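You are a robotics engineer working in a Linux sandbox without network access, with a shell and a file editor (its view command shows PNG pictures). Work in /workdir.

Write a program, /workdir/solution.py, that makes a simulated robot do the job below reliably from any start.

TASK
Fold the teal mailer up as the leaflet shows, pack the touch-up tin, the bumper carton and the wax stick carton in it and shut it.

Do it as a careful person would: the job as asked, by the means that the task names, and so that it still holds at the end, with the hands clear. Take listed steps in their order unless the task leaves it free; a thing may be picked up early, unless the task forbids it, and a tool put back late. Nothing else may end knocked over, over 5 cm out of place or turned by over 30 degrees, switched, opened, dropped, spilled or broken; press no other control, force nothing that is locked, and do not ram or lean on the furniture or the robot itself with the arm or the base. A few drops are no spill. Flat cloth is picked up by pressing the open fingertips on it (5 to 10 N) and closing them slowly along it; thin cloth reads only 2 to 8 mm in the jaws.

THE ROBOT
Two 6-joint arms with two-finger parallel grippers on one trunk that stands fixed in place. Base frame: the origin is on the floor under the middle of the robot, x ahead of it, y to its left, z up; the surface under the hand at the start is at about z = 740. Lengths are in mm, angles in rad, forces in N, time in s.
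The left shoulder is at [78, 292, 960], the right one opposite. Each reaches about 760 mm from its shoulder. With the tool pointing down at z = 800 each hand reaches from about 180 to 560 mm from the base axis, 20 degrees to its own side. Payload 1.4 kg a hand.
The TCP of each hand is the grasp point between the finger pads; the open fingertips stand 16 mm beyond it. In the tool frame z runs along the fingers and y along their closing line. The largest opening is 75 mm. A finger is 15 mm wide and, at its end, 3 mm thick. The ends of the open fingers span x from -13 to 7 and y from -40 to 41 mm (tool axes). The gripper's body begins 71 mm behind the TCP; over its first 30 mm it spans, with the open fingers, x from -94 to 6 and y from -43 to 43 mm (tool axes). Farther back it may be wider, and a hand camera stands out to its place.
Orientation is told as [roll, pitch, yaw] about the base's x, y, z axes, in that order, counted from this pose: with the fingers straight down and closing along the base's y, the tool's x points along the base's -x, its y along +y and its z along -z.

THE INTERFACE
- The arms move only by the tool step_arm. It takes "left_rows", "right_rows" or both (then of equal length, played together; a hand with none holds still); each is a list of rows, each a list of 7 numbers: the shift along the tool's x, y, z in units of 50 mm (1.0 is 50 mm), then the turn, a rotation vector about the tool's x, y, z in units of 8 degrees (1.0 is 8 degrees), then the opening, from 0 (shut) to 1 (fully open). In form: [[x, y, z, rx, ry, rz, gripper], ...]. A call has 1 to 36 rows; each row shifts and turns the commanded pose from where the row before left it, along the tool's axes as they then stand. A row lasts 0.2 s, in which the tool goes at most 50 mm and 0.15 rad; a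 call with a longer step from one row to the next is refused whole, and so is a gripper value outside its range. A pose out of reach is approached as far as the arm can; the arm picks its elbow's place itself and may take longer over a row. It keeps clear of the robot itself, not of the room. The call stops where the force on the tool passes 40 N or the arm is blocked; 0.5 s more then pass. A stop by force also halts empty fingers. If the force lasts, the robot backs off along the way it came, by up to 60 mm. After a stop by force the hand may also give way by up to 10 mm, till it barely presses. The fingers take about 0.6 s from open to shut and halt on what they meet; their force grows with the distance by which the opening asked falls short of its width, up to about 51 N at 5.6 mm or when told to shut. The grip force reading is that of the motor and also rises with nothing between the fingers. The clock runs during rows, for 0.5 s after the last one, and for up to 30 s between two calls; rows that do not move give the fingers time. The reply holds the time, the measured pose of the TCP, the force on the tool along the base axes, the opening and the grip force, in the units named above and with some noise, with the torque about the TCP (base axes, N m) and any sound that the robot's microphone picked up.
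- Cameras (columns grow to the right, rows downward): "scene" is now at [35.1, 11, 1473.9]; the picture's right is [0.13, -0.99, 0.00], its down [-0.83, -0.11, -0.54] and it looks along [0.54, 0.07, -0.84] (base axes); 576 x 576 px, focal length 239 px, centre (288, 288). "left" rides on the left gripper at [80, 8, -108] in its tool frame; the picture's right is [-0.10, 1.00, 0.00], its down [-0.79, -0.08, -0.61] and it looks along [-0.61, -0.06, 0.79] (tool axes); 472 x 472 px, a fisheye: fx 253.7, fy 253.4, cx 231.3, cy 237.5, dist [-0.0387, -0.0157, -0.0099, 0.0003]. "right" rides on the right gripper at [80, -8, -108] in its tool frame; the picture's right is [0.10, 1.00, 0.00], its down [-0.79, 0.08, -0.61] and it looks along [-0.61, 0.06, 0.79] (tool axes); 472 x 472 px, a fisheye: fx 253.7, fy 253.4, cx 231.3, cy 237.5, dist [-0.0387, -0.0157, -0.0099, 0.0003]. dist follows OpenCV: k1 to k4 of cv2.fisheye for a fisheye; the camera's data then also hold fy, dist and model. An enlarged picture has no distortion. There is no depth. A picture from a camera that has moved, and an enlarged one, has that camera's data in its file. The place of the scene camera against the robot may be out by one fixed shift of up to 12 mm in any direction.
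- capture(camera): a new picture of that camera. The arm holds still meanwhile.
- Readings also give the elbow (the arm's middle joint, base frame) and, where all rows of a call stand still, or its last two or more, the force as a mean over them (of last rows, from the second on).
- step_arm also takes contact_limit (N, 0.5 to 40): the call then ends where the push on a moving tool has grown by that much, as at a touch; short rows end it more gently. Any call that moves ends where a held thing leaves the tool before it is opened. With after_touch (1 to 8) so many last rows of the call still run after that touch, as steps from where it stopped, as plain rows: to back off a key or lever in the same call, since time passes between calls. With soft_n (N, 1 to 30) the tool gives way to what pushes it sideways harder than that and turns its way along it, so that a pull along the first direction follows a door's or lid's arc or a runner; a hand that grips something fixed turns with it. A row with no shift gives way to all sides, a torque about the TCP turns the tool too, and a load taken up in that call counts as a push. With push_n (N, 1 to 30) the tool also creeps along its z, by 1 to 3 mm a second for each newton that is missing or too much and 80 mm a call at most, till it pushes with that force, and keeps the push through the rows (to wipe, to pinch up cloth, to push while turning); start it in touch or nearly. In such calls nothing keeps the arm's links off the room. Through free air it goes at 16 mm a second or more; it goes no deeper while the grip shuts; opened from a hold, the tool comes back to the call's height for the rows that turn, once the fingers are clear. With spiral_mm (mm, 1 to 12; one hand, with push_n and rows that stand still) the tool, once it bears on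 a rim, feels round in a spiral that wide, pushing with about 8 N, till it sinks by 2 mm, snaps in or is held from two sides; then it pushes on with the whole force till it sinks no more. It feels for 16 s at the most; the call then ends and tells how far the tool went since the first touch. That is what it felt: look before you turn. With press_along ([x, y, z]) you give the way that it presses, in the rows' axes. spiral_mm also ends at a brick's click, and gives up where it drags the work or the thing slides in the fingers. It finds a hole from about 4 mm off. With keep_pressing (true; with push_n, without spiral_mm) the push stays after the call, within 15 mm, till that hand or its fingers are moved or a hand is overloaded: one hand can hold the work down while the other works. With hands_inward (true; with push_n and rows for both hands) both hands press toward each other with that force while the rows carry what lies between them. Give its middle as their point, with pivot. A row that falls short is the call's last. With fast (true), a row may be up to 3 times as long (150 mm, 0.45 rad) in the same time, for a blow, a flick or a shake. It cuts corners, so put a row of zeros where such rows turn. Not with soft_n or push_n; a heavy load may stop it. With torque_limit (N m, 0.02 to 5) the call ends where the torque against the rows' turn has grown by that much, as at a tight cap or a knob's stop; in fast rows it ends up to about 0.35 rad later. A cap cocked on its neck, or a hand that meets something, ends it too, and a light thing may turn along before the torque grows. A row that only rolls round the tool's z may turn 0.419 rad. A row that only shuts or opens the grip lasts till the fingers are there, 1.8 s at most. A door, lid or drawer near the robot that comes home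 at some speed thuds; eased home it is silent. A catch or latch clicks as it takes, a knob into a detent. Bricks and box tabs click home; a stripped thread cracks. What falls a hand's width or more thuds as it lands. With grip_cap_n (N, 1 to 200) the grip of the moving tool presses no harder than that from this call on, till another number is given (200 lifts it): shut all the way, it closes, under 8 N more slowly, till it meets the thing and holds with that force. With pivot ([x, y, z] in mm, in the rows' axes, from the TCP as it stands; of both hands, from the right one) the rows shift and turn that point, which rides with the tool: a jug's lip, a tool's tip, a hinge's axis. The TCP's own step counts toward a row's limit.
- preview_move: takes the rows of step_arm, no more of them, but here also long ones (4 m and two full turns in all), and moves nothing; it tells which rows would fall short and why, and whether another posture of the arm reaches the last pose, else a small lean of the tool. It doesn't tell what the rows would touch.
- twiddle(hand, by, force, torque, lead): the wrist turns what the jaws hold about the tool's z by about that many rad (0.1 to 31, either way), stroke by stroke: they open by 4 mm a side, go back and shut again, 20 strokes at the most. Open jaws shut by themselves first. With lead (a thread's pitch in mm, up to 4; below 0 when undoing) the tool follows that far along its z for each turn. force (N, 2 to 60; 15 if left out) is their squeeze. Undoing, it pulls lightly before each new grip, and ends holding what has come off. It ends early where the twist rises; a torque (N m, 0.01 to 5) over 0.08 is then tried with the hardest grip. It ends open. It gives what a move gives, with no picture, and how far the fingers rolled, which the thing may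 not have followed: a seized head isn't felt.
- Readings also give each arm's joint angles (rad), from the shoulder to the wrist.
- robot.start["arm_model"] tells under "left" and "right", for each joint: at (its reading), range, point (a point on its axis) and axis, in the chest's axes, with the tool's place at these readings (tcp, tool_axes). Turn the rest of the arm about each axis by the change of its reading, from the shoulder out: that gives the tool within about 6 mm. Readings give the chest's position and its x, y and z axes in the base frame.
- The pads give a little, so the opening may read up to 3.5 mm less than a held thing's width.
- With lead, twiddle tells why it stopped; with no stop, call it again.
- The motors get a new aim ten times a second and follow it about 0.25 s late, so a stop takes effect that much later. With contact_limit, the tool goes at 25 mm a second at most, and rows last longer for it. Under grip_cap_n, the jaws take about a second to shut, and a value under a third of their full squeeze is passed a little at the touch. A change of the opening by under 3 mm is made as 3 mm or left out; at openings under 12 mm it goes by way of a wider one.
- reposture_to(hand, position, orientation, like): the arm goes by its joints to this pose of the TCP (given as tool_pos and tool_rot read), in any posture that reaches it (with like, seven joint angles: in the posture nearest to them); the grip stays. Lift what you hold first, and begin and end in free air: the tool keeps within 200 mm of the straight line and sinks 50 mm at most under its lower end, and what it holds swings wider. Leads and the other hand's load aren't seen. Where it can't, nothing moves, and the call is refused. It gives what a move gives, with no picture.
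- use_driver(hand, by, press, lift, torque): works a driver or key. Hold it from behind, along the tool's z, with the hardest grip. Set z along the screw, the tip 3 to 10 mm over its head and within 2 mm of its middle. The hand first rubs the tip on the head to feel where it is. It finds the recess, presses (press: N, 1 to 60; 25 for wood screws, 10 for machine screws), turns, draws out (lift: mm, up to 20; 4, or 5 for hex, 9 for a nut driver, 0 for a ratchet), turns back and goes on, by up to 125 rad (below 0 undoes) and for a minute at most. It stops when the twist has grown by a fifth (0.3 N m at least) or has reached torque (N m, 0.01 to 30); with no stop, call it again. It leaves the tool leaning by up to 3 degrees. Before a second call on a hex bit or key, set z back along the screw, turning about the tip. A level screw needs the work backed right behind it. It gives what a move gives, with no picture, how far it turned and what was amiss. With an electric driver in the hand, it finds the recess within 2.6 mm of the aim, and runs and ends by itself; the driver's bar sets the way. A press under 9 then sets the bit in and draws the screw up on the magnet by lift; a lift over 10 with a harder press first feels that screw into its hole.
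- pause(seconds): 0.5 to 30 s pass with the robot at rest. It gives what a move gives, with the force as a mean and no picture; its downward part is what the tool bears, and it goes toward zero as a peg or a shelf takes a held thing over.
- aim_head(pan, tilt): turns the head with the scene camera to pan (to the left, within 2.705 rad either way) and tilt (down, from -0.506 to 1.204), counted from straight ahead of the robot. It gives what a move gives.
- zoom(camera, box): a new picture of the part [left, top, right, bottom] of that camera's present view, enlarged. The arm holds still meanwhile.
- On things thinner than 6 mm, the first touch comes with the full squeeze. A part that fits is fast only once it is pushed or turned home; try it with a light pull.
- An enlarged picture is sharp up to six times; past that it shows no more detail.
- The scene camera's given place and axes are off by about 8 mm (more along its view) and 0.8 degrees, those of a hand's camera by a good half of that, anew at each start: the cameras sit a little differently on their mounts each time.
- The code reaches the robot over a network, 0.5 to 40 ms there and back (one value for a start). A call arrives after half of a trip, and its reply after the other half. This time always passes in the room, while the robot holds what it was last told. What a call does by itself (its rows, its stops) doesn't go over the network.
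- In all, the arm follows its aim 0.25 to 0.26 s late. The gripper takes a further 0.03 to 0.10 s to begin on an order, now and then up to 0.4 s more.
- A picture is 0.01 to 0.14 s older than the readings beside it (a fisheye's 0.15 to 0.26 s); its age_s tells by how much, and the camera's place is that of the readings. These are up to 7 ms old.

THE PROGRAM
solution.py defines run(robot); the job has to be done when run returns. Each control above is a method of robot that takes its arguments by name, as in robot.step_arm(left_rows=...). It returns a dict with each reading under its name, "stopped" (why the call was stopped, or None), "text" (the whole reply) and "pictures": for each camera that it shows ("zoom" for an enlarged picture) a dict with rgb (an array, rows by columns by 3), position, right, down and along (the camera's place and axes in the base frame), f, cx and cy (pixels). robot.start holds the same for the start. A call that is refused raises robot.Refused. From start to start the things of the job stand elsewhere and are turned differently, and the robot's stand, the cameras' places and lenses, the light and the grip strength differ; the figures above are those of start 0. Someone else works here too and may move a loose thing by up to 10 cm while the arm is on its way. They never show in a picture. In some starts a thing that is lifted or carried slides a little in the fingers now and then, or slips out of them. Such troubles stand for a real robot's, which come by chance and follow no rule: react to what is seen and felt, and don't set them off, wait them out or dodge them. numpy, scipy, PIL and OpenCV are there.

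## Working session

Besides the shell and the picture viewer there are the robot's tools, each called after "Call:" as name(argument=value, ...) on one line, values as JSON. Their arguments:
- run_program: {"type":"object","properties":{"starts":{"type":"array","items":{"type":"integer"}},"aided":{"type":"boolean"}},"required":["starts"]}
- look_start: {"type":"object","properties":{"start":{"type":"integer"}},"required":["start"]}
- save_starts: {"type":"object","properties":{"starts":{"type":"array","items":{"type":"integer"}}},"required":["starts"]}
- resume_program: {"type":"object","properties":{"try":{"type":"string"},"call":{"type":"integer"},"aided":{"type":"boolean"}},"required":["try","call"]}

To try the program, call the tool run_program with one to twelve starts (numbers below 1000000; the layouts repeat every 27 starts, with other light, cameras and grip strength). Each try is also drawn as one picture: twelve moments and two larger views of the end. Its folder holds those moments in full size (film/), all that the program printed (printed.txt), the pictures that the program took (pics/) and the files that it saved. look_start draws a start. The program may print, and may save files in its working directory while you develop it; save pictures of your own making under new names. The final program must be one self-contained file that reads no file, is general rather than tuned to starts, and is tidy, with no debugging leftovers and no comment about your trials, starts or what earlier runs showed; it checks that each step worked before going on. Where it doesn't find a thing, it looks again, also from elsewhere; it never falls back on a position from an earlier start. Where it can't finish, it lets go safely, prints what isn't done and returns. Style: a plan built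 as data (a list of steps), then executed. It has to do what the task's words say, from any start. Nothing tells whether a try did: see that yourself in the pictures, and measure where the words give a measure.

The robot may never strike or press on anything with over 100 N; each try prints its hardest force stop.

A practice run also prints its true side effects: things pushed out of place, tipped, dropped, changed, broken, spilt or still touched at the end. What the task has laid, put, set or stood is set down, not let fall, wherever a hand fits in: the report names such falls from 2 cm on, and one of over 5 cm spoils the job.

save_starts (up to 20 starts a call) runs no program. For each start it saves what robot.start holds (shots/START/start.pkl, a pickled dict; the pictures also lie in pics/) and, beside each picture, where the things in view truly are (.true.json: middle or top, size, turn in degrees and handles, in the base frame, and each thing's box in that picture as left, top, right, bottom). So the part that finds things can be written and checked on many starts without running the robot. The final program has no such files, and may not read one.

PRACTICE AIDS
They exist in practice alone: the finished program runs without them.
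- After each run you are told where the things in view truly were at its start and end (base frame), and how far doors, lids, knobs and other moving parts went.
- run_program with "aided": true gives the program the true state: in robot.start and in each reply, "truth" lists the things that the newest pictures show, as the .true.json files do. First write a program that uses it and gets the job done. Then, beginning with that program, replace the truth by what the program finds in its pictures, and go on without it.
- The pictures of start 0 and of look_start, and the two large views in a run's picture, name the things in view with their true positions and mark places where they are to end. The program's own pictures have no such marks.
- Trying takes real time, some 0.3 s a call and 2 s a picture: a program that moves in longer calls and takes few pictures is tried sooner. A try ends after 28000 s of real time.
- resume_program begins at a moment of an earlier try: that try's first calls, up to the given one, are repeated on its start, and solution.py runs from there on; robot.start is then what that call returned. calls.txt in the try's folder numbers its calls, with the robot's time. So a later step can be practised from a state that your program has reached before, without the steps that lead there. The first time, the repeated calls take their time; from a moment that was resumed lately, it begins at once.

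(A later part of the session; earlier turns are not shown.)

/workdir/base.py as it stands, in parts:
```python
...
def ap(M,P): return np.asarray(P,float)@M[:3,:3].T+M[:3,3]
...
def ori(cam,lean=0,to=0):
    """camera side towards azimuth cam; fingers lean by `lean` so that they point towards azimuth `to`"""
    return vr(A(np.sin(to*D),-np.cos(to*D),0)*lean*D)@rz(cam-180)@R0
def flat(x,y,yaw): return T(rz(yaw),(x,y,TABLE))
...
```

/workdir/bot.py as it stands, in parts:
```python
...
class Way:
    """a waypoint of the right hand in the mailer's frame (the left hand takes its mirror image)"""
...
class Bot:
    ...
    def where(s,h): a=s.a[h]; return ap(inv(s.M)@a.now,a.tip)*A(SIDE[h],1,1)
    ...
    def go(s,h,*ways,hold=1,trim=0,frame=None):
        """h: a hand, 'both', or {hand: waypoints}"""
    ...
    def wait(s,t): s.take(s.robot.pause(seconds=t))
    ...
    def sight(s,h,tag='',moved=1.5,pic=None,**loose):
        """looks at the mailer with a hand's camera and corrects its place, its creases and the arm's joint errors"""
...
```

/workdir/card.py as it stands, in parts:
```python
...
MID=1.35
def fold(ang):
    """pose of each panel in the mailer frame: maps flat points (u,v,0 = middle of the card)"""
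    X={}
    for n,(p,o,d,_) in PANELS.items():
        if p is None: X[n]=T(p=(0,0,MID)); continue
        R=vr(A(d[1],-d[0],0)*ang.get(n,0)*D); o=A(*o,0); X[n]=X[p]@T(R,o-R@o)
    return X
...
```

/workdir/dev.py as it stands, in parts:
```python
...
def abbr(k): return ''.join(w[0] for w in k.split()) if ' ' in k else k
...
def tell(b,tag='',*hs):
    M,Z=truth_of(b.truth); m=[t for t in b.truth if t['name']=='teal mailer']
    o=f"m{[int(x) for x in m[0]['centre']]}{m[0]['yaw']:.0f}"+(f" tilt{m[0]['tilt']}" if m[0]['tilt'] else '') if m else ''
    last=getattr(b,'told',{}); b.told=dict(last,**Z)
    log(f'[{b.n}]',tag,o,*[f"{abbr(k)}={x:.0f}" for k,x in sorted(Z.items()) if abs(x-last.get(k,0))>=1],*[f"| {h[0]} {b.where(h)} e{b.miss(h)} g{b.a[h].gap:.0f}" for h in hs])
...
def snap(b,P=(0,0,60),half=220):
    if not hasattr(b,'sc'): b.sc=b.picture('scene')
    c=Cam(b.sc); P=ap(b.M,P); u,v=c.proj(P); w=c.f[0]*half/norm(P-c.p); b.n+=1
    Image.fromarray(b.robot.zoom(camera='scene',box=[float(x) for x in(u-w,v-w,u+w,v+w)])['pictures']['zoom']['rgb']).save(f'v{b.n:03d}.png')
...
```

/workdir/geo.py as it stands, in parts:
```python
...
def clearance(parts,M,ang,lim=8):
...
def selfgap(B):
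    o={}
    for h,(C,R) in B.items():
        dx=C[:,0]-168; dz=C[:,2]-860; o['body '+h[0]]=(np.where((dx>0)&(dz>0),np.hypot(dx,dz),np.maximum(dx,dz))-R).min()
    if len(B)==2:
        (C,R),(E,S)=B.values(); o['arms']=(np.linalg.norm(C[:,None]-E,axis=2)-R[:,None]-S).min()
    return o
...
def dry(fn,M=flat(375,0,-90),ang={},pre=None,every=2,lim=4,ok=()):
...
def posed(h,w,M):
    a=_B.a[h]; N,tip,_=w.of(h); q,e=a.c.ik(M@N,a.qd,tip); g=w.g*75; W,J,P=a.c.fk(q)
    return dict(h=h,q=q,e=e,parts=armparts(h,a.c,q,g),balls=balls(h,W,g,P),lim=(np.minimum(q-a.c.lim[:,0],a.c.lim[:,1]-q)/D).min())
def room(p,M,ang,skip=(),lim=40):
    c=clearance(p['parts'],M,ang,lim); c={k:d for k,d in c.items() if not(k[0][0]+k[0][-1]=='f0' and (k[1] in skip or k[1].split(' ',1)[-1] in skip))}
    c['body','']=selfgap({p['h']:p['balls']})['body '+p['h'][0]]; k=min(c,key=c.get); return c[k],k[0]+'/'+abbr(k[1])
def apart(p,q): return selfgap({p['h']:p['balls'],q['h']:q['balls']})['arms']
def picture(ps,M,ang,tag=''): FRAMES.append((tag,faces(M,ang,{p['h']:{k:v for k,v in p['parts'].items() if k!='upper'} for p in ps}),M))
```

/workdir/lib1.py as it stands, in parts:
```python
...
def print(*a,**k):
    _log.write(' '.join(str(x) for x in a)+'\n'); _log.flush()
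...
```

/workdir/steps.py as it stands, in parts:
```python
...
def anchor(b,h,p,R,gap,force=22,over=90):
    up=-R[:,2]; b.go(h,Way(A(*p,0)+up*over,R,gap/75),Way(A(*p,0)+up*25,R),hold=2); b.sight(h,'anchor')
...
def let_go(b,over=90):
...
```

```bash
cd /workdir; cat steps.py dev.py mk.sh last.sh e16.py geo.py d2.py tr.py
```

```text
PARK=Way((260,300,170),ori(270,10,150))
def park(b,h='both'): b.go(h,PARK,frame=DESK)
def drag(b,N,pts={'left':(-120,0),'right':(120,0)}):
    R=ori(300)
    def W(h,X,z,f=None,**k): p=ap(inv(DESK)@X,(*pts[h],0)); return Way((p[0]*SIDE[h],p[1],z),R,0,f,**k)
    b.go({h:[W(h,b.M,70),W(h,b.M,35)] for h in HANDS},frame=DESK)
    for h in HANDS: b.sight(h,'drag')
    b.go({h:[W(h,b.M,8,step=10),W(h,b.M,2,(0,0,-6),step=3)] for h in HANDS},frame=DESK)
    for i in range(3):
        M=b.M; pts={h:ap(inv(M)@b.a[h].now,TIP)[:2] for h in HANDS}; w={}
        if max(norm(ap(N,(*p,0))-ap(M,(*p,0))) for p in pts.values())<5: break
        for h in HANDS:
            d=(ap(N,(*pts[h],0))-ap(M,(*pts[h],0)))@DESK[:3,:3]*A(SIDE[h],1,1)
            w[h]=[W(h,mix(M,N,t),2,d/max(norm(d),5)*2.5+A(0,0,-6),step=8) for t in np.linspace(0,1,5)[1:]]+[W(h,N,2,(0,0,-6))]
        b.go(w,frame=DESK); b.M=N; far=max(norm(ap(N,(*p,0))-ap(M,(*p,0))) for p in pts.values())
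        b.sight('left','dragged',moved=3+far/8); b.sight('right','dragged'); tell(b,'dragged',*HANDS)
    pts={h:ap(inv(b.M)@b.a[h].now,TIP)[:2] for h in HANDS}
    b.go({h:[W(h,b.M,3),W(h,b.M,12),W(h,b.M,70)] for h in HANDS},frame=DESK)
def anchor(b,h,p,R,gap,force=22,over=90):
    up=-R[:,2]; b.go(h,Way(A(*p,0)+up*over,R,gap/75),Way(A(*p,0)+up*25,R),hold=2); b.sight(h,'anchor')
    b.go(h,Way(A(*p,3)+up*6,R,step=8),*[Way((*p,2),R,f=(0,0,-force*t*t),step=3) for t in np.linspace(.2,1,9)]); b.hold=(h,p,R,force); tell(b,'held',h)
def let_go(b,over=90):
    h,p,R,force=b.hold; up=-R[:,2]; b.go(h,*[Way((*p,2),R,f=(0,0,-force*t*t)) for t in np.linspace(.8,.2,5)],Way((*p,4),R),Way(A(*p,0)+up*over,R))
def braced(b,h,*ways,**k):
    """moves a hand while the one that holds the mailer down pushes back against it"""
    o,p,R,force=b.hold
    return b.go({h:ways,o:[Way((*p,2),R,f=(.6*w.f[0],-.6*w.f[1],-force) if w.f is not None else (0,0,-force)) for w in ways]},**k)
def named(h,n): return n if n in PANELS else h+' '+n
def spot(b,h,panel,p,**ang):
    """where a point of the flat blank is, in the right hand's terms"""
    m=A(SIDE[h],1,1); return ap(fold(dict(b.ang,**{named(h,k):x for k,x in ang.items()}))[named(h,panel)],A(*p,0)[:3]*m)*m
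def lift(b,h,panel,edge,goal,finger=-1,lean=12):
    """takes the edge of a flat panel on the inner face of an open finger and bends it up"""
    _,o,d,outline=PANELS[named('right',panel)]; d=A(*d,0); r=(A(*edge)-o)@d[:2]; hinge=A(*edge,0)-r*d; out=math.atan2(d[1],d[0])/D
    R=ori(out+90*finger,lean,out+180); up=A(0,0,1); moved=2; need=np.ptp(np.array(outline)@A(d[1],-d[0]))/r
    def W(x,z,f=(0,0),**k): return Way(hinge+x*d+z*up,R,1,-f[0]*d-f[1]*up,(3,37.5*finger,16),**k)
    b.go(h,W(r+9,90))
    for attempt in range(6):
        b.go(h,W(r+9,18+spot(b,h,panel,edge)[2]),hold=2); b.sight(h,'lift',moved=moved,**{panel:8}); now=max(b.ang[named(h,panel)],0); tell(b,f'bend {now:.0f}')
        if now>goal*.8: return b.go(h,W(r+20,100))
        under=min(r*math.sin(now*D),9); fresh=under<4; top=9+17/r/D if fresh else goal/.55+9; push=11 if fresh else 8; down=4*(under<9)
        def at(a,out,f=(0,0),**k): c,s=cs(a); return W(r*c+out-(out<1)*under*math.tan(lean*D),r*s-under-1,f,**k)
        def on(a): return at(a,0,(min(8,1.2*need/math.sin(max(a,5)*D)),0),step=3,ang={panel:a})
        b.go(h,W(r+6,at(now,0).p[2]+7,step=7),at(now,6,(0,down/2),step=3),at(now,6,(0,down)))
        braced(b,h,*[at(now,6-6*t,(push*t,down)) for t in np.linspace(0,1,9)[1:]]); tell(b,'in',h)
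        braced(b,h,at(now,0,(push-1,down/2)),at(now,0,(min(push,8),down/4)),hold=0)
        for a in np.linspace(now,top,6)[1:]:
            braced(b,h,on(a),hold=0)
            if b.miss(h)@d<-20: moved=5; break
        else: braced(b,h,on(top),hold=6); moved=2
        tell(b,round(a),h)
        braced(b,h,at(a,6,step=8),W(r+12,r*math.sin(a*D)+8,ang={panel:max(now,(a-9)*.5)}))
    raise Trouble('the edge would not come up')
def raise_back(b,h,top):
    """one open finger goes under the root of the lifted wing and swings the lid and the back wall up"""
    def W(a,r=20,below=0,f=0,w=33,**k):
        X=fold({'back':a,'right wing':w})['right wing']; c,s=cs(np.interp(a,(0,30,100),(-15,5,45)))
        y=X[:3,2]; z=X[:3,:3]@A(-c,-s,0)
        return Way(ap(X,(92.4+r,186,-MID-below)),np.c_[np.cross(y,z),y,z],40/75,y*f,(3,-20,16),**k)
    b.go(h,W(0,110,0,w=45),W(0,85,14),hold=2); b.sight(h,'wing',wing=8); wing=b.ang[h+' wing']
    b.go(h,W(0,66,7+60*math.sin(max(33-wing,0)*D),step=8),W(0,40,6,step=6),W(0,22,3,step=4)); tell(b,'under',h)
    for lo,hi in((0,30),(30,top)):
        b.go(h,*[W(a,f=2,step=10,ang={'back':a,'wing':36}) for a in np.linspace(lo,hi,8)[1:]]); tell(b,hi,h)
    b.wait(3); rest=top*.47
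    b.go(h,*[W(a,ang={'back':max(a,rest)}) for a in np.linspace(top,rest,6)[1:]],W(rest-8,30,6),W(rest-8,100,10,ang={'wing':32}),hold=2); b.sight(h,'rest',back=10,lid=6,wing=8); tell(b,'rest')
def back_way(a,off=0,u=78,**k):
    r=np.interp(a,(0,40,120,150),(128,120,120,105)); c,s=cs(a); yaw=np.interp(a,(0,15,50,90,150),(-22,-18,-5,5,0)); off=off+5
    return Way((u,56.5+r*c+off*s,max(5,r*s-off*c)),rz(yaw)@ori(270,56,180),0,**k)
def crease_back(b,h,top,secs):
    now=b.ang['back']
    b.go(h,back_way(now,15,200),back_way(now,15,170),hold=2); b.sight(h,'lid',back=8); now=b.ang['back']; b.go(h,back_way(now,15))
    for lo,hi in((now,100),(100,135),(135,top)):
        if now<hi<=top and lo<hi: b.go(h,*[back_way(a,ang={'back':a}) for a in np.linspace(max(lo,now),hi,8)[1:]]); tell(b,round(hi),h); snap(b)
    b.wait(secs); tell(b,'waited',h); rest=top*.55
    b.go(h,*[back_way(a,ang={'back':max(a,rest)}) for a in np.linspace(top,rest-12,8)[1:]],back_way(rest-12,0,180),hold=2); b.sight(h,'rest',back=10,lid=6); tell(b,'rest')
def crease_front(b,h,top,secs,u=-45):
    """a shut finger takes the lifted front wall by its edge and bends it over"""
    def W(a,off=0,f=0,**k):
        c,s=cs(a); C,S=cs(max(a,90)); off+=4.5; R=ori(350,np.interp(a,(60,140),(7,25)),np.interp(a,(60,140),(90,125)))
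        return Way((u,-56.4-69*c+12*C-off*S,max(69*s-12*S-off*C,4)),R,0,(0,f*s,f*c),**k)
    w=W(b.ang['front'],8); b.go(h,Way(w.p+A(0,0,90),w.R,0),Way(w.p+A(0,0,30),w.R),hold=2); b.sight(h,'front',front=8); now=b.ang['front']
    b.go(h,W(now,8,step=8),W(now))
    for lo,hi in((now,90),(90,top)):
        if lo<hi: braced(b,h,*[W(a,f=3,step=10,ang={'front':a}) for a in np.linspace(lo,hi,8)[1:]]); tell(b,hi,h); snap(b)
    b.wait(secs); tell(b,'waited',h); rest=top*.57
    braced(b,h,*[W(a,ang={'front':max(a,rest)}) for a in np.linspace(top,rest-12,6)[1:]]); w=W(rest-12,5); b.go(h,Way(w.p+A(0,0,50),w.R),hold=2); b.sight(h,'rest',front=10); tell(b,'rest')
_log=open('log.txt','w'); _trace=[]
def log(*a): _log.write(' '.join(str(x) for x in a)+'\n'); _log.flush()
def planned(b): pass
def abbr(k): return ''.join(w[0] for w in k.split()) if ' ' in k else k
def truth_of(truth):
    P={t['name']:t for t in truth}; m=P.get('teal mailer')
    return m and flat(*m['centre'][:2],m['yaw']),{short(k):t['now'] for k,t in P.items() if 'now' in t}
def trace(b):
    r=b.r; odd=[k[:30]+':'+str(v)[:150] for k,v in r.items() if not(k.startswith(('left_','right_','chest','head','left joints','right joints','stop')) or k in('text','clock','pictures','truth'))]
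    if r['stopped'] or odd: log('!!',b.n,r['stopped'] or '',*odd)
    M,Z=truth_of(b.truth); b.tang=dict(getattr(b,'tang',{}),**Z)
    if M is not None: b.tM=M
    _trace.append(dict(n=b.n,M=getattr(b,'tM',None),ang=dict(b.tang),q={h:(a.q,a.gap,a.c.bias,a.c.shift) for h,a in b.a.items()})); pickle.dump(_trace,open('trace.pkl','wb'))
def tell(b,tag='',*hs):
    M,Z=truth_of(b.truth); m=[t for t in b.truth if t['name']=='teal mailer']
    o=f"m{[int(x) for x in m[0]['centre']]}{m[0]['yaw']:.0f}"+(f" tilt{m[0]['tilt']}" if m[0]['tilt'] else '') if m else ''
    last=getattr(b,'told',{}); b.told=dict(last,**Z)
    log(f'[{b.n}]',tag,o,*[f"{abbr(k)}={x:.0f}" for k,x in sorted(Z.items()) if abs(x-last.get(k,0))>=1],*[f"| {h[0]} {b.where(h)} e{b.miss(h)} g{b.a[h].gap:.0f}" for h in hs])
def overlay(v,G,ang,k=1):
    im=(255*(v.rgb/255)**.75).astype(np.uint8); im[~v.free]=im[~v.free]*.8; im=cv2.resize(im,None,fx=k,fy=k); i,P,q,n,b,X=v.rim(G,ang); d,ok=v.match(q,n,3)
    for p,g,o in zip(q,ok&(abs(d)<1.3),v.open(q)):
        if o: cv2.circle(im,tuple((p*k).astype(int)),1,(255,255,0) if g else (255,0,0),-1)
    return im
def sighted(b,h,v,r,old,tag):
    a=b.a[h]; im=overlay(v,r['G'],r['ang']); cv2.putText(im,f'{b.n} {h[0]} {tag}',(3,16),0,.55,(255,255,255),1); Image.fromarray(im).save(f'v{b.n:03d}.png')
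    Z=truth_of(b.truth)[1]
    pickle.dump(dict(pic=v.cam.pic,pose=v.pose,free=v.free,M=b.M,G=r['G'],ang=r['ang'],tang=dict(getattr(b,'tang',{}),**Z),h=h),open(f'v{b.n:03d}.pkl','wb'))
    log(f'[{b.n}] see',h[0],tag,r['count'],round(r['share'],2),b.where(h)-old,*[f"{abbr(k)}:{b.ang[k]:.0f}/{x:.0f}" for k,x in Z.items() if abs(b.ang[k]-x)>2])
def snap(b,P=(0,0,60),half=220):
    if not hasattr(b,'sc'): b.sc=b.picture('scene')
    c=Cam(b.sc); P=ap(b.M,P); u,v=c.proj(P); w=c.f[0]*half/norm(P-c.p); b.n+=1
    Image.fromarray(b.robot.zoom(camera='scene',box=[float(x) for x in(u-w,v-w,u+w,v+w)])['pictures']['zoom']['rgb']).save(f'v{b.n:03d}.png')
def save(b,name):
    d=dict(vars(b),robot=None,a={h:dict(vars(a),c=vars(a.c),motor=vars(a.motor)) for h,a in b.a.items()}); pickle.dump(d,open(name+'.ck','wb')); log('SAVED',name,b.n)
def load(robot,path):
    b=Bot.__new__(Bot); d=pickle.load(open(path,'rb')); vars(b).update(d); b.robot=robot; b.a={}
    for h,v in d['a'].items():
        a=Arm.__new__(Arm); vars(a).update(v); a.c=Chain.__new__(Chain); vars(a.c).update(v['c']); a.motor=Chain.__new__(Chain); vars(a.motor).update(v['motor']); b.a[h]=a
    return b
def run(robot):
    try: main(robot)
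    except Trouble as e: log('TROUBLE',e)
def begin(robot):
    b=Bot(robot); M=truth_of(b.truth)[0]; b.place(M)
    for h in HANDS: b.calibrate(h,robot.start['pictures'][h])
    for h in HANDS: b.sight(h,'start',pic=robot.start['pictures'][h])
    return b
def tipview(b,h,half=35,P=None):
    a=b.a[h]; c=Cam(b.r.get('pictures',{}).get(h) or b.picture(h)); X=ap(inv(a.mount),a.tip) if P is None else ap(inv(a.now@a.mount)@b.M,P); u,v=c.pix(X); w=c.f[0]*half/norm(X); b.n+=1
    r=b.robot.zoom(camera=h,box=[float(x) for x in(u-w,v-w,u+w,v+w)]); b.truth=r.get('truth',b.truth); im=(255*(r['pictures']['zoom']['rgb']/255)**.7).astype(np.uint8)
    cv2.putText(im,f'{b.n} {h[0]}',(3,24),0,.8,(255,255,255),2); Image.fromarray(im).save(f'v{b.n:03d}.png')
#!/bin/bash
cd /workdir; cat base.py card.py track.py mount.py bot.py steps.py dev.py "$@" > solution.py
#!/bin/bash
# usage: last.sh [cols size glob]
d=$(ls -d /workdir/runs/* | tail -1); cd $d; echo $d
[ -z "$NOP" ] && cat log.txt
f=$(ls ${3:-v*.png} 2>/dev/null); [ -n "$f" ] && python3 /workdir/mont.py /tmp/a.png ${1:-4} ${2:-400} $f
def main(robot):
    b=load(robot,'/workdir/runs/043_start0/c6.ck')
    anchor(b,'left',(174,2),ori(0,35,180),44,26,110); crease_front(b,'right',143,8); let_go(b); save(b,'c7')
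import os,sys
_cwd=os.getcwd(); os.chdir('/tmp')
for _f in 'base card track mount bot steps dev'.split(): exec(compile(open(f'/workdir/{_f}.py').read(),_f,'exec'))
os.chdir(_cwd); log=print
from scipy.spatial import ConvexHull
START=pickle.load(open('/workdir/shots/0/start.pkl','rb'))
def _grid():
    G={}
    for n,(p,o,d,P) in PANELS.items():
        P=np.array(P,np.float32); g=np.array([(u,v) for u in np.arange(P[:,0].min(),P[:,0].max(),5) for v in np.arange(P[:,1].min(),P[:,1].max(),5) if cv2.pointPolygonTest(P,(float(u),float(v)),False)>0]).reshape(-1,2)
        e=np.vstack([np.linspace(a,b,int(np.linalg.norm(a-b)/2)+2) for a,b in zip(P,np.roll(P,1,0))]); g=np.vstack([g,e]); G[n]=np.c_[g,np.zeros(len(g))]
    return G
GRID=_grid()
def clearance(parts,M,ang,lim=8):
    X=fold(ang); o={}
    for k,V in parts.items():
        E=ConvexHull(V).equations; lo=V.min(0)-lim-2; hi=V.max(0)+lim+2
        if V[:,2].min()-740<lim and k[0]+k[-1]!='f0': o[k,'table']=V[:,2].min()-740
        for n,G in GRID.items():
            P=ap(M@X[n],G); P=P[((P>lo)&(P<hi)).all(1)]
            if len(P):
                d=(P@E[:,:3].T+E[:,3]).max(1).min()-MID
                if d<lim: o[k,n]=d
    return o
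_bx=np.load('/workdir/balls.npy')
def balls(h,M,gap,P):
    C=[];R=[]; s=1 if h=='left' else -1
    for i,t in enumerate(_bx[:36].reshape(9,4)):
        if t[3]<0: continue
        for m in((1,-1) if i>=4 else (s,)): C.append(ap(M,(t[0],m*(t[1]+(gap/2 if i>=7 else 0)),t[2]))); R.append(t[3])
    for t in(0,.2,.4,.6): C.append(P[3]*(1-t)+P[2]*t); R.append(_bx[36] if t==0 else _bx[37])
    return np.array(C+[P[4],(P[4]+P[3])/2]),np.array(R+[_bx[38],_bx[39]])
def selfgap(B):
    o={}
    for h,(C,R) in B.items():
        dx=C[:,0]-168; dz=C[:,2]-860; o['body '+h[0]]=(np.where((dx>0)&(dz>0),np.hypot(dx,dz),np.maximum(dx,dz))-R).min()
    if len(B)==2:
        (C,R),(E,S)=B.values(); o['arms']=(np.linalg.norm(C[:,None]-E,axis=2)-R[:,None]-S).min()
    return o
def faces(M,ang,hands):
    F=[]
    if M is not None:
        for n,X in fold(ang).items(): F.append((ap(M@X,np.c_[PANELS[n][3],np.zeros(len(PANELS[n][3]))]),(40,190,170),True))
    for h,parts in hands.items():
        for k,V in parts.items():
            for t in ConvexHull(V).simplices: F.append((V[t],(220,130,90) if h=='right' else (120,140,230),False))
    return F
def draw(F,c,az,el,half=220,S=400,text=''):
    w=-A(np.cos(az*D)*np.cos(el*D),np.sin(az*D)*np.cos(el*D),np.sin(el*D)); r=A(-np.sin(az*D),np.cos(az*D),0); R=np.array([r,np.cross(w,r),w])
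    img=np.full((S,S,3),245,np.uint8); Z=np.full((S,S),1e9); yy,xx=np.mgrid[:S,:S]
    for V,col,edge in F:
        Q=(V-c)@R.T*S/2/half+A(S/2,S/2,0); n=np.cross(Q-Q.mean(0),np.roll(Q,1,0)-Q.mean(0)).sum(0); n/=np.linalg.norm(n)+1e-9
        m=np.zeros((S,S),np.uint8); pts=np.round(Q[:,:2]).astype(np.int32); cv2.fillPoly(m,[pts],1)
        if edge: cv2.polylines(m,[pts],True,2)
        i=np.nonzero(m); z=np.clip(Q[0,2]-((xx[i]-Q[0,0])*n[0]+(yy[i]-Q[0,1])*n[1])/(n[2]+1e-9),Q[:,2].min(),Q[:,2].max())-(m[i]==2)
        k=z<Z[i]; i=(i[0][k],i[1][k]); Z[i]=z[k]; img[i]=np.where((m[i]==2)[:,None],20,A(*col)*(.45+.55*abs(n@A(.35,.45,.82))))
    cv2.putText(img,text,(3,14),0,.45,(0,0,0)); return img
def sheet(imgs,cols,path='/tmp/a.png'):
    imgs=list(imgs); imgs+=[np.zeros_like(imgs[0])]*(-len(imgs)%cols)
    Image.fromarray(np.vstack([np.hstack(imgs[i:i+cols]) for i in range(0,len(imgs),cols)])).save(path)

class Fake:
    """follows every command exactly"""
    start=START
    def step_arm(s,**k): return s.pause()
    def pause(s,**k): return {'stopped':None}
FRAMES=[]
def dry(fn,M=flat(375,0,-90),ang={},pre=None,every=2,lim=4,ok=()):
    global planned,tell,snap,save
    b=Bot(Fake()); b.place(M); b.ang.update(ang); worst={}; cnt=[0]
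    def take(r):
        b.n+=1
        for a in b.a.values(): a.q=a.qd; a.gap=a.g*75
    def check(b):
        cnt[0]+=1
        if cnt[0]%every: return
        B={}
        for h,a in b.a.items():
            W,J,P=a.c.fk(a.qd); B[h]=balls(h,W,a.g*75,P); parts=armparts(h,a.c,a.qd,a.g*75)
            for (k,n),d in clearance(parts,b.M,b.ang,lim).items():
                if not(k[0]+k[-1]=='f0' and (n in ok or n.split(' ',1)[-1] in ok)): worst[h[0]+':'+k+'/'+abbr(n)]=min(d,worst.get(h[0]+':'+k+'/'+abbr(n),99))
            m=np.minimum(a.qd-a.c.lim[:,0],a.c.lim[:,1]-a.qd)/D
            if m.min()<5: k=f'{h[0]}:J{m.argmin()+1}'; worst[k]=min(m.min(),worst.get(k,99))
            x=max(V[:,0].max() for V in parts.values())
            if x>600: worst[h[0]+':far']=max(x,worst.get(h[0]+':far',0))
        for k,d in selfgap(B).items():
            if d<20: worst[k]=min(d,worst.get(k,99))
    def shot(tag): FRAMES.append((tag,faces(b.M,b.ang,{h:{k:v for k,v in armparts(h,a.c,a.qd,a.g*75).items() if k!='upper'} for h,a in b.a.items()}),b.M))
    def tell_(b,tag='',*h):
        if worst: print(tag,*[f'{k}={d:.0f}' for k,d in worst.items()])
        worst.clear(); shot(str(tag))
    b.take=take; b.sight=lambda h,tag='',**k:tell_(b,'see '+tag); tell=tell_; snap=save=lambda *a,**k:None; planned=lambda b:None
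    if pre: pre(b)
    planned=check; fn(b); tell_(b,'end'); return b
def show(idx=None,az=140,el=25,cols=4,half=230,S=380,c=(0,0,90)):
    fr=FRAMES if idx is None else [FRAMES[i] for i in idx]
    sheet([draw(F,ap(M,c),az,el,half,S,t) for t,F,M in fr],cols)
_B=Bot(Fake())
def posed(h,w,M):
    a=_B.a[h]; N,tip,_=w.of(h); q,e=a.c.ik(M@N,a.qd,tip); g=w.g*75; W,J,P=a.c.fk(q)
    return dict(h=h,q=q,e=e,parts=armparts(h,a.c,q,g),balls=balls(h,W,g,P),lim=(np.minimum(q-a.c.lim[:,0],a.c.lim[:,1]-q)/D).min())
def room(p,M,ang,skip=(),lim=40):
    c=clearance(p['parts'],M,ang,lim); c={k:d for k,d in c.items() if not(k[0][0]+k[0][-1]=='f0' and (k[1] in skip or k[1].split(' ',1)[-1] in skip))}
    c['body','']=selfgap({p['h']:p['balls']})['body '+p['h'][0]]; k=min(c,key=c.get); return c[k],k[0]+'/'+abbr(k[1])
def apart(p,q): return selfgap({p['h']:p['balls'],q['h']:q['balls']})['arms']
def picture(ps,M,ang,tag=''): FRAMES.append((tag,faces(M,ang,{p['h']:{k:v for k,v in p['parts'].items() if k!='upper'} for p in ps}),M))
import geo; from geo import *
M=flat(385,0,-90); ang={'back':85,'lid':4,'right wing':30}
for uf in(70,):
    R=ori(0,12,90); L=[posed('right',Way((uf,-56.4-69*cs(a)[0],max(69*cs(a)[1]-9,0)),R,1,None,(3,37.5,16)),M) for a in(0,60)]
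    Pu=[posed('right',Way((80,-56.4-55*cs(a)[0],55*cs(a)[1]+5),ori(0,25,140),0),M) for a in(90,141)]
    for ua,va in((60,10),(60,18),(80,10),(80,18)):
        out=[]
        for cam in(345,0,15):
          for lean in(15,22,30):
            for to in(120,140,160):
                p=posed('left',Way((ua,va,2),ori(cam,lean,to),0),M); r,k=min(room(p,M,dict(ang,front=a),('base',),25) for a in(90,115,141)); g=min(apart(p,q) for q in L); g2=min(apart(p,q) for q in Pu)
                out.append((round(min(r*1.5,g,g2)),cam,lean,to,round(r),k,round(g),round(g2)))
        print(' ua',ua,va,*sorted(out)[::-1][:3])
import geo; from geo import *
import glob
def trace_of(run=None): return pickle.load(open((run or sorted(glob.glob('/workdir/runs/*'))[-1])+'/trace.pkl','rb'))
def frame(t):
    H={}
    for h,(q,g,bias,shift) in t['q'].items():
        c=geo._B.a[h].c; c.bias,c.shift=bias,shift; H[h]={k:v for k,v in armparts(h,c,q,g).items() if k!='upper'}
    return H
if __name__=='__main__':
    lo,hi=int(sys.argv[1]),int(sys.argv[2])
    for t in trace_of():
        if lo<=t['n']<=hi:
            H=frame(t); print(t['n'],t['M'][:2,3],round(yaw_of(t['M'])),*[f"{h[0]}:{k}/{abbr(n)}={d:.0f}" for h in H for (k,n),d in clearance(H[h],t['M'],t['ang'],10).items()])
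            FRAMES.append((str(t['n']),faces(t['M'],t['ang'],H),t['M']))
    if len(sys.argv)>3: show(az=float(sys.argv[3]),el=float(sys.argv[4]),half=200)
```

```bash
cd /workdir; cat e17.py; ls runs | tail -5; ls start0/pics; cat shots/0/pics/*scene.true.json | head -c 3000
```

```text
def main(robot):
    b=load(robot,'/workdir/runs/041_start0/c5.ck')
    def ang(t):
        Z={}
        for c in('scene','left'): b.picture(c); Z.update(truth_of(b.truth)[1])
        log(t,b.r['clock'],Z.get('back'),Z.get('lid'))
    b.go('right',Way((260,60,170),ori(270,10,150))); ang('start')
    for i in range(3): b.wait(12); ang('wait')
    anchor(b,'left',(216,0),ori(270),50); ang('anchored')
    for d in(15,-15): b.go('left',Way((216+d,0,2),ori(270),f=(d/2,0,-10),step=4)); ang('slid')
    let_go(b); ang("free"); anchor(b,"left",(210,0),ori(270),50)
    for secs in(25,):
        crease_back(b,'right',147,secs); b.go('right',Way((260,60,170),ori(270,10,150))); ang('again')
        b.wait(20); ang('wait')
041_start0
042_start0
043_start0
044_start0
045_start0
000_left.json
000_left.png
000_right.json
000_right.png
000_scene.json
000_scene.png
{"time_s": 0.0, "things": [{"name": "teal mailer", "centre": [440.0, 57.0, 741.0], "size": [206.0, 113.0, 3.0], "yaw": -71.0, "tilt": 0, "foot_top_z": [740.0, 743.0], "box": [263, 285, 329, 325]}, {"name": "touch-up tin", "centre": [645.0, 437.0, 751.0], "size": [54.0, 54.0, 22.0], "yaw": 155.0, "tilt": 0, "foot_top_z": [740.0, 762.0], "box": [199, 242, 213, 255]}, {"name": "teal mailer inside", "top": [444.0, 58.0, 743.0], "size": [162.0, 86.0], "yaw": -71.0}, {"name": "bumper carton", "centre": [640.0, -152.0, 750.0], "size": [70.0, 45.0, 20.0], "yaw": 142.0, "tilt": 0, "foot_top_z": [740.0, 760.0]}, {"name": "wax stick carton", "centre": [466.0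, -243.0, 749.0], "size": [80.0, 28.0, 19.0], "yaw": 179.0, "tilt": 0, "foot_top_z": [740.0, 759.0], "box": [380, 307, 389, 318]}, {"name": "teal mailer right front ear", "centre": [397.0, -91.0, 741.0], "handles": [[407.0, -108.0, 741.0]], "moves": "turns", "axis": [-0.94, -0.33, 0.0], "pivot": [387.0, -68.0, 741.0], "now": -0.0, "shut_open": [90.0, 0.0], "box": [328, 311, 348, 331]}, {"name": "teal mailer front wall", "centre": [355.0, 26.0, 741.0], "moves": "turns", "axis": [-0.33, 0.94, 0.0], "pivot": [387.0, 38.0, 741.0], "now": 0.0, "shut_open": [90.0, 0.0], "box": [270, 313, 334, 344]}, {"name": "teal mailer left front ear", "centre": [314.0, 145.0, 741.0], "handles": [[311.0, 164.0, 741.0]], "moves": "turns", "axis": [0.94, 0.33, 0.0], "pivot": [320.0, 120.0, 741.0], "now": -0.0, "shut_open": [90.0, 0.0], "box": [254, 325, 273, 345]}, {"name": "teal mailer right outer wall", "centre": [486.0, -74.0, 741.0], "moves": "turns", "axis": [-0.94, -0.33, 0.0], "pivot": [474.0, -41.0, 741.0], "now": -0.0, "shut_open": [90.0, 0.0], "box": [319, 283, 348, 313]}, {"name": "teal mailer right wall top", "centre": [498.0, -109.0, 741.0], "moves": "turns", "axis": [-0.94, -0.33, 0.0], "pivot": [497.0, -106.0, 741.0], "now": 0.0, "shut_open": [90.0, 0.0], "box": [342, 290, 350, 308]}, {"name": "teal mailer left wall top", "centre": [382.0, 222.0, 741.0], "moves": "turns", "axis": [0.94, 0.33, 0.0], "pivot": [383.0, 219.0, 741.0], "now": 0.0, "shut_open": [90.0, 0.0], "box": [242, 300, 247, 329]}, {"name": "teal mailer left outer wall", "centre": [394.0, 187.0, 741.0], "moves": "turns", "axis": [0.94, 0.33, 0.0], "pivot": [406.0, 154.0, 741.0], "now": -0.0, "shut_open": [90.0, 0.0], "box": [243, 296, 269, 329]}, {"name": "teal mailer left inner wall", "centre": [369.0, 258.0, 741.0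], "handles": [[361.0, 282.0, 741.0]], "moves": "turns", "axis": [0.94, 0.33, 0.0], "pivot": [381.0, 226.0, 741.0], "now": 0.0, "shut_open": [90.0, 0.0], "box": [222, 301, 246, 332]}, {"name": "teal mailer right inner wall", "centre": [511.0, -144.0, 741.0], "handles": [[520.0, -169.0, 741.0]], "moves": "turns", "axis": [-0.94, -0.33, 0.0], "pivot": [500.0, -112.0, 741.0], "now": 0.0, "shut_open": [90.0, 0.0], "box": [342, 283, 367, 308]}, {"name": "teal mailer left back ear", "centre": [483.0, 204.0, 741.0], "handles": [[473.0, 221.0, 
```

View /workdir/start0/pics/000_scene.png

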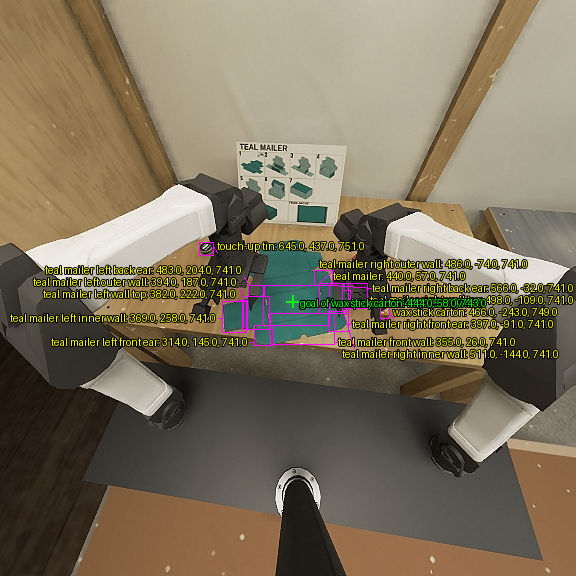

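```bash
cd /workdir; cat > d3.py <<'E'
import geo; from geo import *
M=flat(385,0,-90); ang={'back':79,'front':81,'lid':4,'right wing':30}
anc=posed('left',Way((75,0,2),ori(0,25,180),50/75),M); print('anchor',anc['e'],anc['lim'],room(anc,M,ang,('base',)))
for wall,sv in(('front',-1),('back',1)):
  for e in(0,45,90,125,155):
    an=dict(ang,**{f'right {wall} ear':e}); X=fold(an)[f'right {wall} ear']; out=[]
    for cam in(270,300,330,0,30):
      for lean,to in[(0,0)]+[(l,t) for l in(20,40,55) for t in(90,120,150,180,210)]:
        p=posed('right',Way(ap(X,(143,sv*(56.4+30),-MID-6)),ori(cam,lean,to),0),M)
        if p['e']>1: continue
        c=clearance(p['parts'],M,an,30); own=min([d for k,d in c.items() if k[1]==f'right {wall} ear']+[30]); c={k:d for k,d in c.items() if k[1]!=f'right {wall} ear'}; c['body','']=selfgap({'right':p['balls']})['body r']
        k=min(c,key=c.get); g=apart(p,anc)
        out.append((round(min(c[k],g/1.5,p['lim']*2,25+own*3)),cam,lean,to,round(own),k[0]+'/'+abbr(k[1]),round(g)))
    print(wall,e,*sorted(out)[::-1][:6])
E
time python3 d3.py
```

```text
anchor 1.8368467915178776e-05 60.774042824821784 (12.188075107550299, 'f-1/lfe')
front 0 (24, 30, 20, 120, 1, 'f-0/front', 121) (23, 30, 20, 90, 1, 'f-0/front', 103) (22, 30, 20, 150, -1, 'f-0/ro', 126) (21, 330, 40, 120, 1, 'f-0/ro', 124) (21, 0, 40, 120, 3, 'f-0/ro', 123) (21, 0, 20, 150, -1, 'f+0/ro', 107)
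front 45 (23, 270, 55, 180, 1, 'f-0/ro', 153) (23, 30, 20, 150, -1, 'f-0/front', 106) (22, 0, 40, 180, -1, 'f-0/ro', 138) (21, 330, 55, 150, 2, 'f-0/ro', 154) (21, 330, 40, 150, 1, 'f-0/ro', 134) (21, 300, 40, 120, 1, 'f+0/ro', 136)
front 90 (33, 330, 55, 150, 3, 'body/', 126) (29, 330, 40, 150, 2, 'rail/rw', 110) (26, 30, 55, 180, 3, 'f+0/front', 130) (26, 0, 40, 150, 2, 'f+1/front', 99) (23, 30, 40, 180, 2, 'f+0/front', 115) (22, 0, 55, 150, 3, 'f+0/front', 122)
front 125 (24, 0, 55, 180, 3, 'rail/rw', 109) (24, 0, 40, 180, 3, 'rail/rw', 88) (19, 30, 55, 180, 2, 'f+0/front', 106) (19, 30, 40, 180, 2, 'f+0/front', 91) (18, 330, 20, 150, -1, 'f+1/front', 58) (18, 0, 20, 180, -2, 'rail/rw', 51)
front 155 (18, 0, 20, 210, 2, 'f-0/front', 31) (17, 0, 20, 180, 0, 'f+1/front', 36) (15, 30, 40, 210, 3, 'f+0/front', 68) (15, 0, 55, 180, 2, 'f+1/front', 95) (15, 0, 40, 180, 2, 'f+1/front', 72) (14, 330, 20, 180, 3, 'f+0/front', 46)
back 0 (19, 330, 55, 180, -1, 'rail/rw', 166) (19, 330, 40, 210, 1, 'f-0/ro', 156) (19, 270, 55, 180, 0, 'f-0/ro', 165) (17, 300, 55, 180, -1, 'f-0/ro', 164) (17, 300, 40, 180, -2, 'rail/rw', 160) (17, 270, 40, 180, -2, 'rail/rw', 162)
back 45 (24, 270, 55, 180, 2, 'f-0/ro', 153) (20, 270, 55, 150, 1, 'f-0/ro', 151) (18, 300, 55, 180, 2, 'rail/rw', 153) (15, 270, 55, 90, -3, 'f-2/rw', 101) (15, 30, 55, 150, -3, 'rail/rfe', 143) (15, 0, 55, 150, -3, 'rail/rw', 146)
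back 90 (20, 270, 55, 90, 0, 'f+2/front', 71) (17, 0, 55, 150, 3, 'rail/rfe', 117) (16, 270, 55, 120, 3, 'f-2/rw', 104) (14, 30, 20, 120, -4, 'f+2/front', 58) (13, 0, 20, 90, -4, 'rail/rw', 43) (12, 330, 40, 120, -2, 'rail/rfe', 88)
back 125 (21, 270, 55, 90, 3, 'f+1/front', 46) (18, 0, 20, 120, -1, 'rail/rw', 37) (17, 300, 40, 90, 0, 'rail/front', 42) (17, 30, 40, 150, 3, 'rail/rfe', 72) (16, 0, 55, 150, 3, 'rail/rfe', 92) (14, 30, 20, 150, 2, 'stalk/rw', 49)
back 155 (19, 270, 55, 90, 2, 'f-0/back', 35) (16, 0, 40, 120, 2, 'f+0/back', 28) (15, 330, 40, 120, 3, 'f-0/back', 45) (13, 300, 40, 90, 3, 'rail/lid', 29) (13, 30, 40, 150, 3, 'f-0/back', 57) (12, 300, 55, 120, 4, 'cam/rfe', 62)
real	0m11.073s
user	0m10.811s
sys	0m0.146s
```

```bash
cd /workdir; cat >> steps.py <<'E'
EAR_POSES={'front':((0,20,120),(0,35,160),(0,40,180),(0,40,180)),'back':((330,55,185),(330,55,175),(350,55,155),(0,52,145))}
def fold_ear(b,h,wall,top=155,secs=3,z=28):
    """a shut finger sweeps an ear round its crease, far enough that it springs back to a right angle"""
    ear=wall+' ear'; sv=1 if wall=='back' else -1
    def W(a,off=0,r=42,up=0,**k):
        X=fold({wall:b.ang[wall],'right '+ear:a})['right '+ear]
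        R=ori(*[np.interp(a,(0,45,90,150),c) for c in zip(*EAR_POSES[wall])])
        return Way(ap(X,(100+r,sv*(56.4+z),-MID-4-off))-R[:,2]*up,R,0,**k)
    now=b.ang[h+' '+ear]; b.go(h,W(now,12,up=130),W(now,12,up=55),hold=2); b.sight(h,'ear',**{ear:6,wall:4}); tell(b,'over',h)
    b.go(h,W(now,12,step=12))
    for lo,hi in((now,90),(90,125),(125,top)):
        b.go(h,*[W(a,step=8,ang={ear:a}) for a in np.linspace(lo,hi,6)[1:]]); b.picture(h); tell(b,hi,h); snap(b,(SIDE[h]*80,0,40),130)
    b.wait(secs); rest=top*.57
    b.go(h,*[W(a,step=10,ang={ear:max(a,rest)}) for a in np.linspace(top,rest-10,6)[1:]],W(rest-10,6,up=40),W(rest-10,6,up=70),hold=2); b.sight(h,'rest',**{ear:10,wall:4}); tell(b,'rest')
E
cat > d4.py <<'E'
from geo import *
ang={'back':79,'front':81,'lid':4,'right wing':30}
def f(b):
    b.picture=lambda h:0
    anchor(b,'left',(75,0),ori(0,25,180),50); fold_ear(b,'right','front'); fold_ear(b,'right','back'); let_go(b)
dry(f,flat(385,0,-90),ang,pre=park,lim=6)
E
python3 d4.py
```

```text
held l:f+0/base=-1 l:f-0/base=-1
see ear l:f+0/base=-1 l:f-0/base=-1
90 l:f+0/base=-1 l:f-0/base=-1 r:f+0/rfe=1 r:f-0/rfe=-3
125 l:f+0/base=-1 l:f-0/base=-1 r:f+0/rfe=0 r:f-0/rfe=1
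155 l:f+0/base=-1 l:f-0/base=-1 r:f+0/rfe=1 r:f-0/rfe=2
see rest l:f+0/base=-1 l:f-0/base=-1 r:f+0/rfe=0 r:f-0/rfe=2
see ear l:f+0/base=-1 l:f-0/base=-1
90 l:f+0/base=-1 l:f-0/base=-1 r:f+0/rbe=1 r:f-0/rbe=2 r:f+2/rw=-1 r:f-2/rw=-4 r:rail/rw=-1 r:f-1/rw=4
UNREACH right 25 [  8.2  43.5 124.7  -5.9  40.7 115. ]
125 l:f+0/base=-1 l:f-0/base=-1 r:f+0/rbe=1 r:f-0/rbe=2 r:rail/rw=-7 r:f-1/rw=-1 r:f-2/rw=-8 r:f+2/rw=-8 r:f+1/rw=-1 r:rail/ri=3 r:J6=3
UNREACH right 89 [  6.5  77.1  82.7  85.    5.  115. ]
155 l:f+0/base=-1 l:f-0/base=-1 r:f+0/rbe=2 r:f-0/rbe=3 r:J6=3 r:f+2/ri=-8 r:rail/ri=-11 r:f+2/table=-12 r:rail/table=-29 r:f+2/rt=-8 r:f-2/ri=2 r:lump/ri=-3 r:f+1/ro=-3 r:f+1/rt=-1 r:f+1/ri=2 r:f+2/ro=-7 r:f-2/rt=2 r:rail/rt=-11 r:lump/table=-3 r:f+1/table=-3 r:f-2/table=6 r:f-2/ro=3 r:rail/ro=-11 r:wrist/table=-60 r:motor/ri=-2 r:motor/table=-0 r:wrist/ri=-14 r:wrist2/table=-14 r:motor/rt=5 r:wrist2/ri=1
UNREACH right 55 [  2.4  14.4 139.   -1.8  40.7 -59.2]
see rest l:f+0/base=-1 l:f-0/base=-1 r:rail/table=-24 r:rail/ro=-10 r:rail/rt=-10 r:rail/ri=-11 r:motor/rt=5 r:motor/ri=4 r:wrist/table=-59 r:wrist/ri=-14 r:wrist2/table=-12 r:wrist2/ri=1 r:J6=3 r:f+0/rbe=1 r:f-0/rbe=2 r:f+2/ro=-3 r:f+2/rt=-6 r:f+1/table=2 r:f+1/ro=-0 r:f+1/rt=-0 r:f+2/table=-9 r:f+2/ri=-7 r:lump/table=1 r:lump/ri=-1 r:f+1/ri=1 r:f-2/rt=3 r:f-2/ri=3 r:rail/rw=-7 r:f+1/rw=-1 r:f+2/rw=-8 r:f-1/rw=-1 r:f-2/rw=-8
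end l:f+0/base=-1 l:f-0/base=-1
```

```bash
cd /workdir; cat >> geo.py <<'E'
def plan(h,stages,M,grid,other=(),turn=32,own=(),top=1,cap=30):
    """stages: [(tag,ang,fn(R)->Way or list)], grid: [(cam,lean,to)] -> the chain of orientations with the most room"""
    Rs=[ori(*g) for g in grid]; Q=Rot.from_matrix(np.array(Rs)).as_quat(); dist=2*np.arccos(np.clip(np.abs(Q@Q.T),0,1))/D; S=[]; why=[]
    for tag,an,fn in stages:
        s=[];w=[]
        for R in Rs:
            p=posed(h,fn(R),M)
            if p['e']>1: s.append(-99); w.append('reach'); continue
            c=clearance(p['parts'],M,an,cap); c={k[0]+'/'+abbr(k[1]):(d*3+cap*.8 if k[1].split(' ',1)[-1] in own and k[0][0]+k[0][-1]=='f0' or k[1] in own and k[0][0]+k[0][-1]=='f0' else d*1.5 if k[0][0]+k[0][-1]=='f0' else d) for k,d in c.items()}
            c['body']=selfgap({h:p['balls']})['body '+h[0]]; c['lim']=p['lim']*2; c['cap']=cap
            for o in other: c['arms']=min(apart(p,o)/1.5,c.get('arms',99))
            k=min(c,key=c.get); s.append(c[k]); w.append(k)
        S.append(s); why.append(w)
    S=np.array(S); cost=np.exp(-S/5); V=cost[0]; back=[]
    for c in cost[1:]:
        X=V[:,None]+np.where(dist>turn,1e9,dist*1e-4); back.append(X.argmin(0)); V=X.min(0)+c
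    for j in np.argsort(V)[:top]:
        path=[j]
        for B in back[::-1]: path.insert(0,B[path[0]])
        print(*[f'{st[0]}:{grid[i]} {S[n,i]:.0f} {why[n][i]};' for n,(st,i) in enumerate(zip(stages,path))])
    return [grid[i] for i in path]
def grid(cams,leans,tos): return [(c,l,t) for c in cams for l in leans for t in(tos if l else tos[:1])]
E
cat > d3.py <<'E'
import geo; from geo import *
M=flat(385,0,-90); ang={'back':79,'front':81,'lid':4,'right wing':30,'right front ear':88}
anc=posed('left',Way((75,0,2),ori(0,25,180),50/75),M)
for z in(22,30):
  st=[]
  for e in(0,25,50,70,90,120,155):
    an=dict(ang,**{f'right back ear':e}); X=fold(an)[f'right back ear']
    st.append((e,an,lambda R,X=X:Way(ap(X,(143,56.4+z,-MID-4)),R,0)))
  plan('right',st,M,grid((-90,-70,-50,-30,-10,10),(45,55,63),(90,110,130,150,170,190)),[anc],own=('back ear',))
E
time python3 d3.py
```

```text
0:(-10, 63, 130) 11 cam/table; 25:(-10, 63, 130) 13 f-0/rbe; 50:(10, 55, 150) 14 f-0/rbe; 70:(10, 55, 150) 21 f+0/rbe; 90:(-10, 55, 150) 16 f+1/rfe; 120:(-10, 45, 150) 7 f+1/rfe; 155:(-30, 45, 130) 14 f+2/rfe;
0:(-10, 63, 130) 14 f-0/rbe; 25:(-10, 63, 130) 13 f-0/rbe; 50:(10, 55, 150) 14 f-0/rbe; 70:(10, 55, 150) 21 f+0/rbe; 90:(-10, 55, 150) 16 rail/rw; 120:(-10, 45, 150) 11 rail/rw; 155:(-30, 45, 130) 17 rail/lid;
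real	0m20.607s
user	0m20.401s
sys	0m0.113s
```

```bash
cd /workdir; cat > d3.py <<'E'
import geo; from geo import *
M=flat(385,0,-90); ang={'back':79,'front':81,'lid':4,'right wing':30}
anc=posed('left',Way((75,0,2),ori(0,25,180),50/75),M)
for z in(22,32):
  st=[]
  for e in(0,25,50,70,90,120,155):
    an=dict(ang,**{f'right back ear':e}); X=fold(an)[f'right back ear']
    st.append((e,an,lambda R,X=X:Way(ap(X,(143,56.4+z,-MID-6)),R,0)))
  plan('right',st,M,grid((-90,-70,-50,-30,-10,10),(45,55,63),(90,110,130,150,170,190)),[anc],own=('back ear',))
for z in(32,45):
  st=[]
  for e in(0,25,50,70,90,120,155):
    an=dict(ang,**{f'right front ear':e,'right back ear':88}); X=fold(an)[f'right front ear']
    st.append((e,an,lambda R,X=X:Way(ap(X,(141,-56.4-z,-MID-6)),R,0)))
  plan('right',st,M,grid((-50,-30,-10,10,30),(10,22,35,45),(90,120,150,180,210)),[anc],own=('front ear',))
E
time python3 d3.py
```

```text
0:(-90, 55, 170) 17 f+1/rbe; 25:(-90, 55, 150) 19 f+1/rbe; 50:(-90, 55, 130) 15 rail/rw; 70:(-90, 55, 110) 20 f-2/rw; 90:(-90, 55, 110) 18 f+2/rfe; 120:(-90, 45, 90) 17 rail/rw; 155:(-90, 55, 90) 20 f+2/front;
0:(-70, 63, 190) 26 f+1/rbe; 25:(-70, 63, 170) 27 f+1/rbe; 50:(-90, 63, 150) 29 f+1/rbe; 70:(-90, 63, 130) 20 cam/table; 90:(-90, 55, 110) 22 f-2/rw; 120:(-90, 55, 90) 22 f+1/front; 155:(-90, 55, 90) 23 arms;
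0:(-10, 45, 150) 23 f-1/rfe; 25:(-10, 45, 150) 27 f-1/rfe; 50:(10, 45, 180) 27 f+1/rfe; 70:(10, 45, 180) 28 f+1/rfe; 90:(10, 45, 180) 26 f+1/rfe; 120:(10, 45, 180) 19 f+1/rfe; 155:(30, 35, 210) 17 f+1/rfe;
0:(10, 35, 150) 30 cap; 25:(10, 35, 150) 30 cap; 50:(10, 45, 180) 28 f-0/rfe; 70:(10, 45, 180) 30 cap; 90:(10, 45, 180) 27 rail/rw; 120:(10, 45, 180) 26 f+1/rfe; 155:(10, 22, 210) 24 f+1/rfe;
real	0m39.165s
user	0m38.537s
sys	0m0.160s
```

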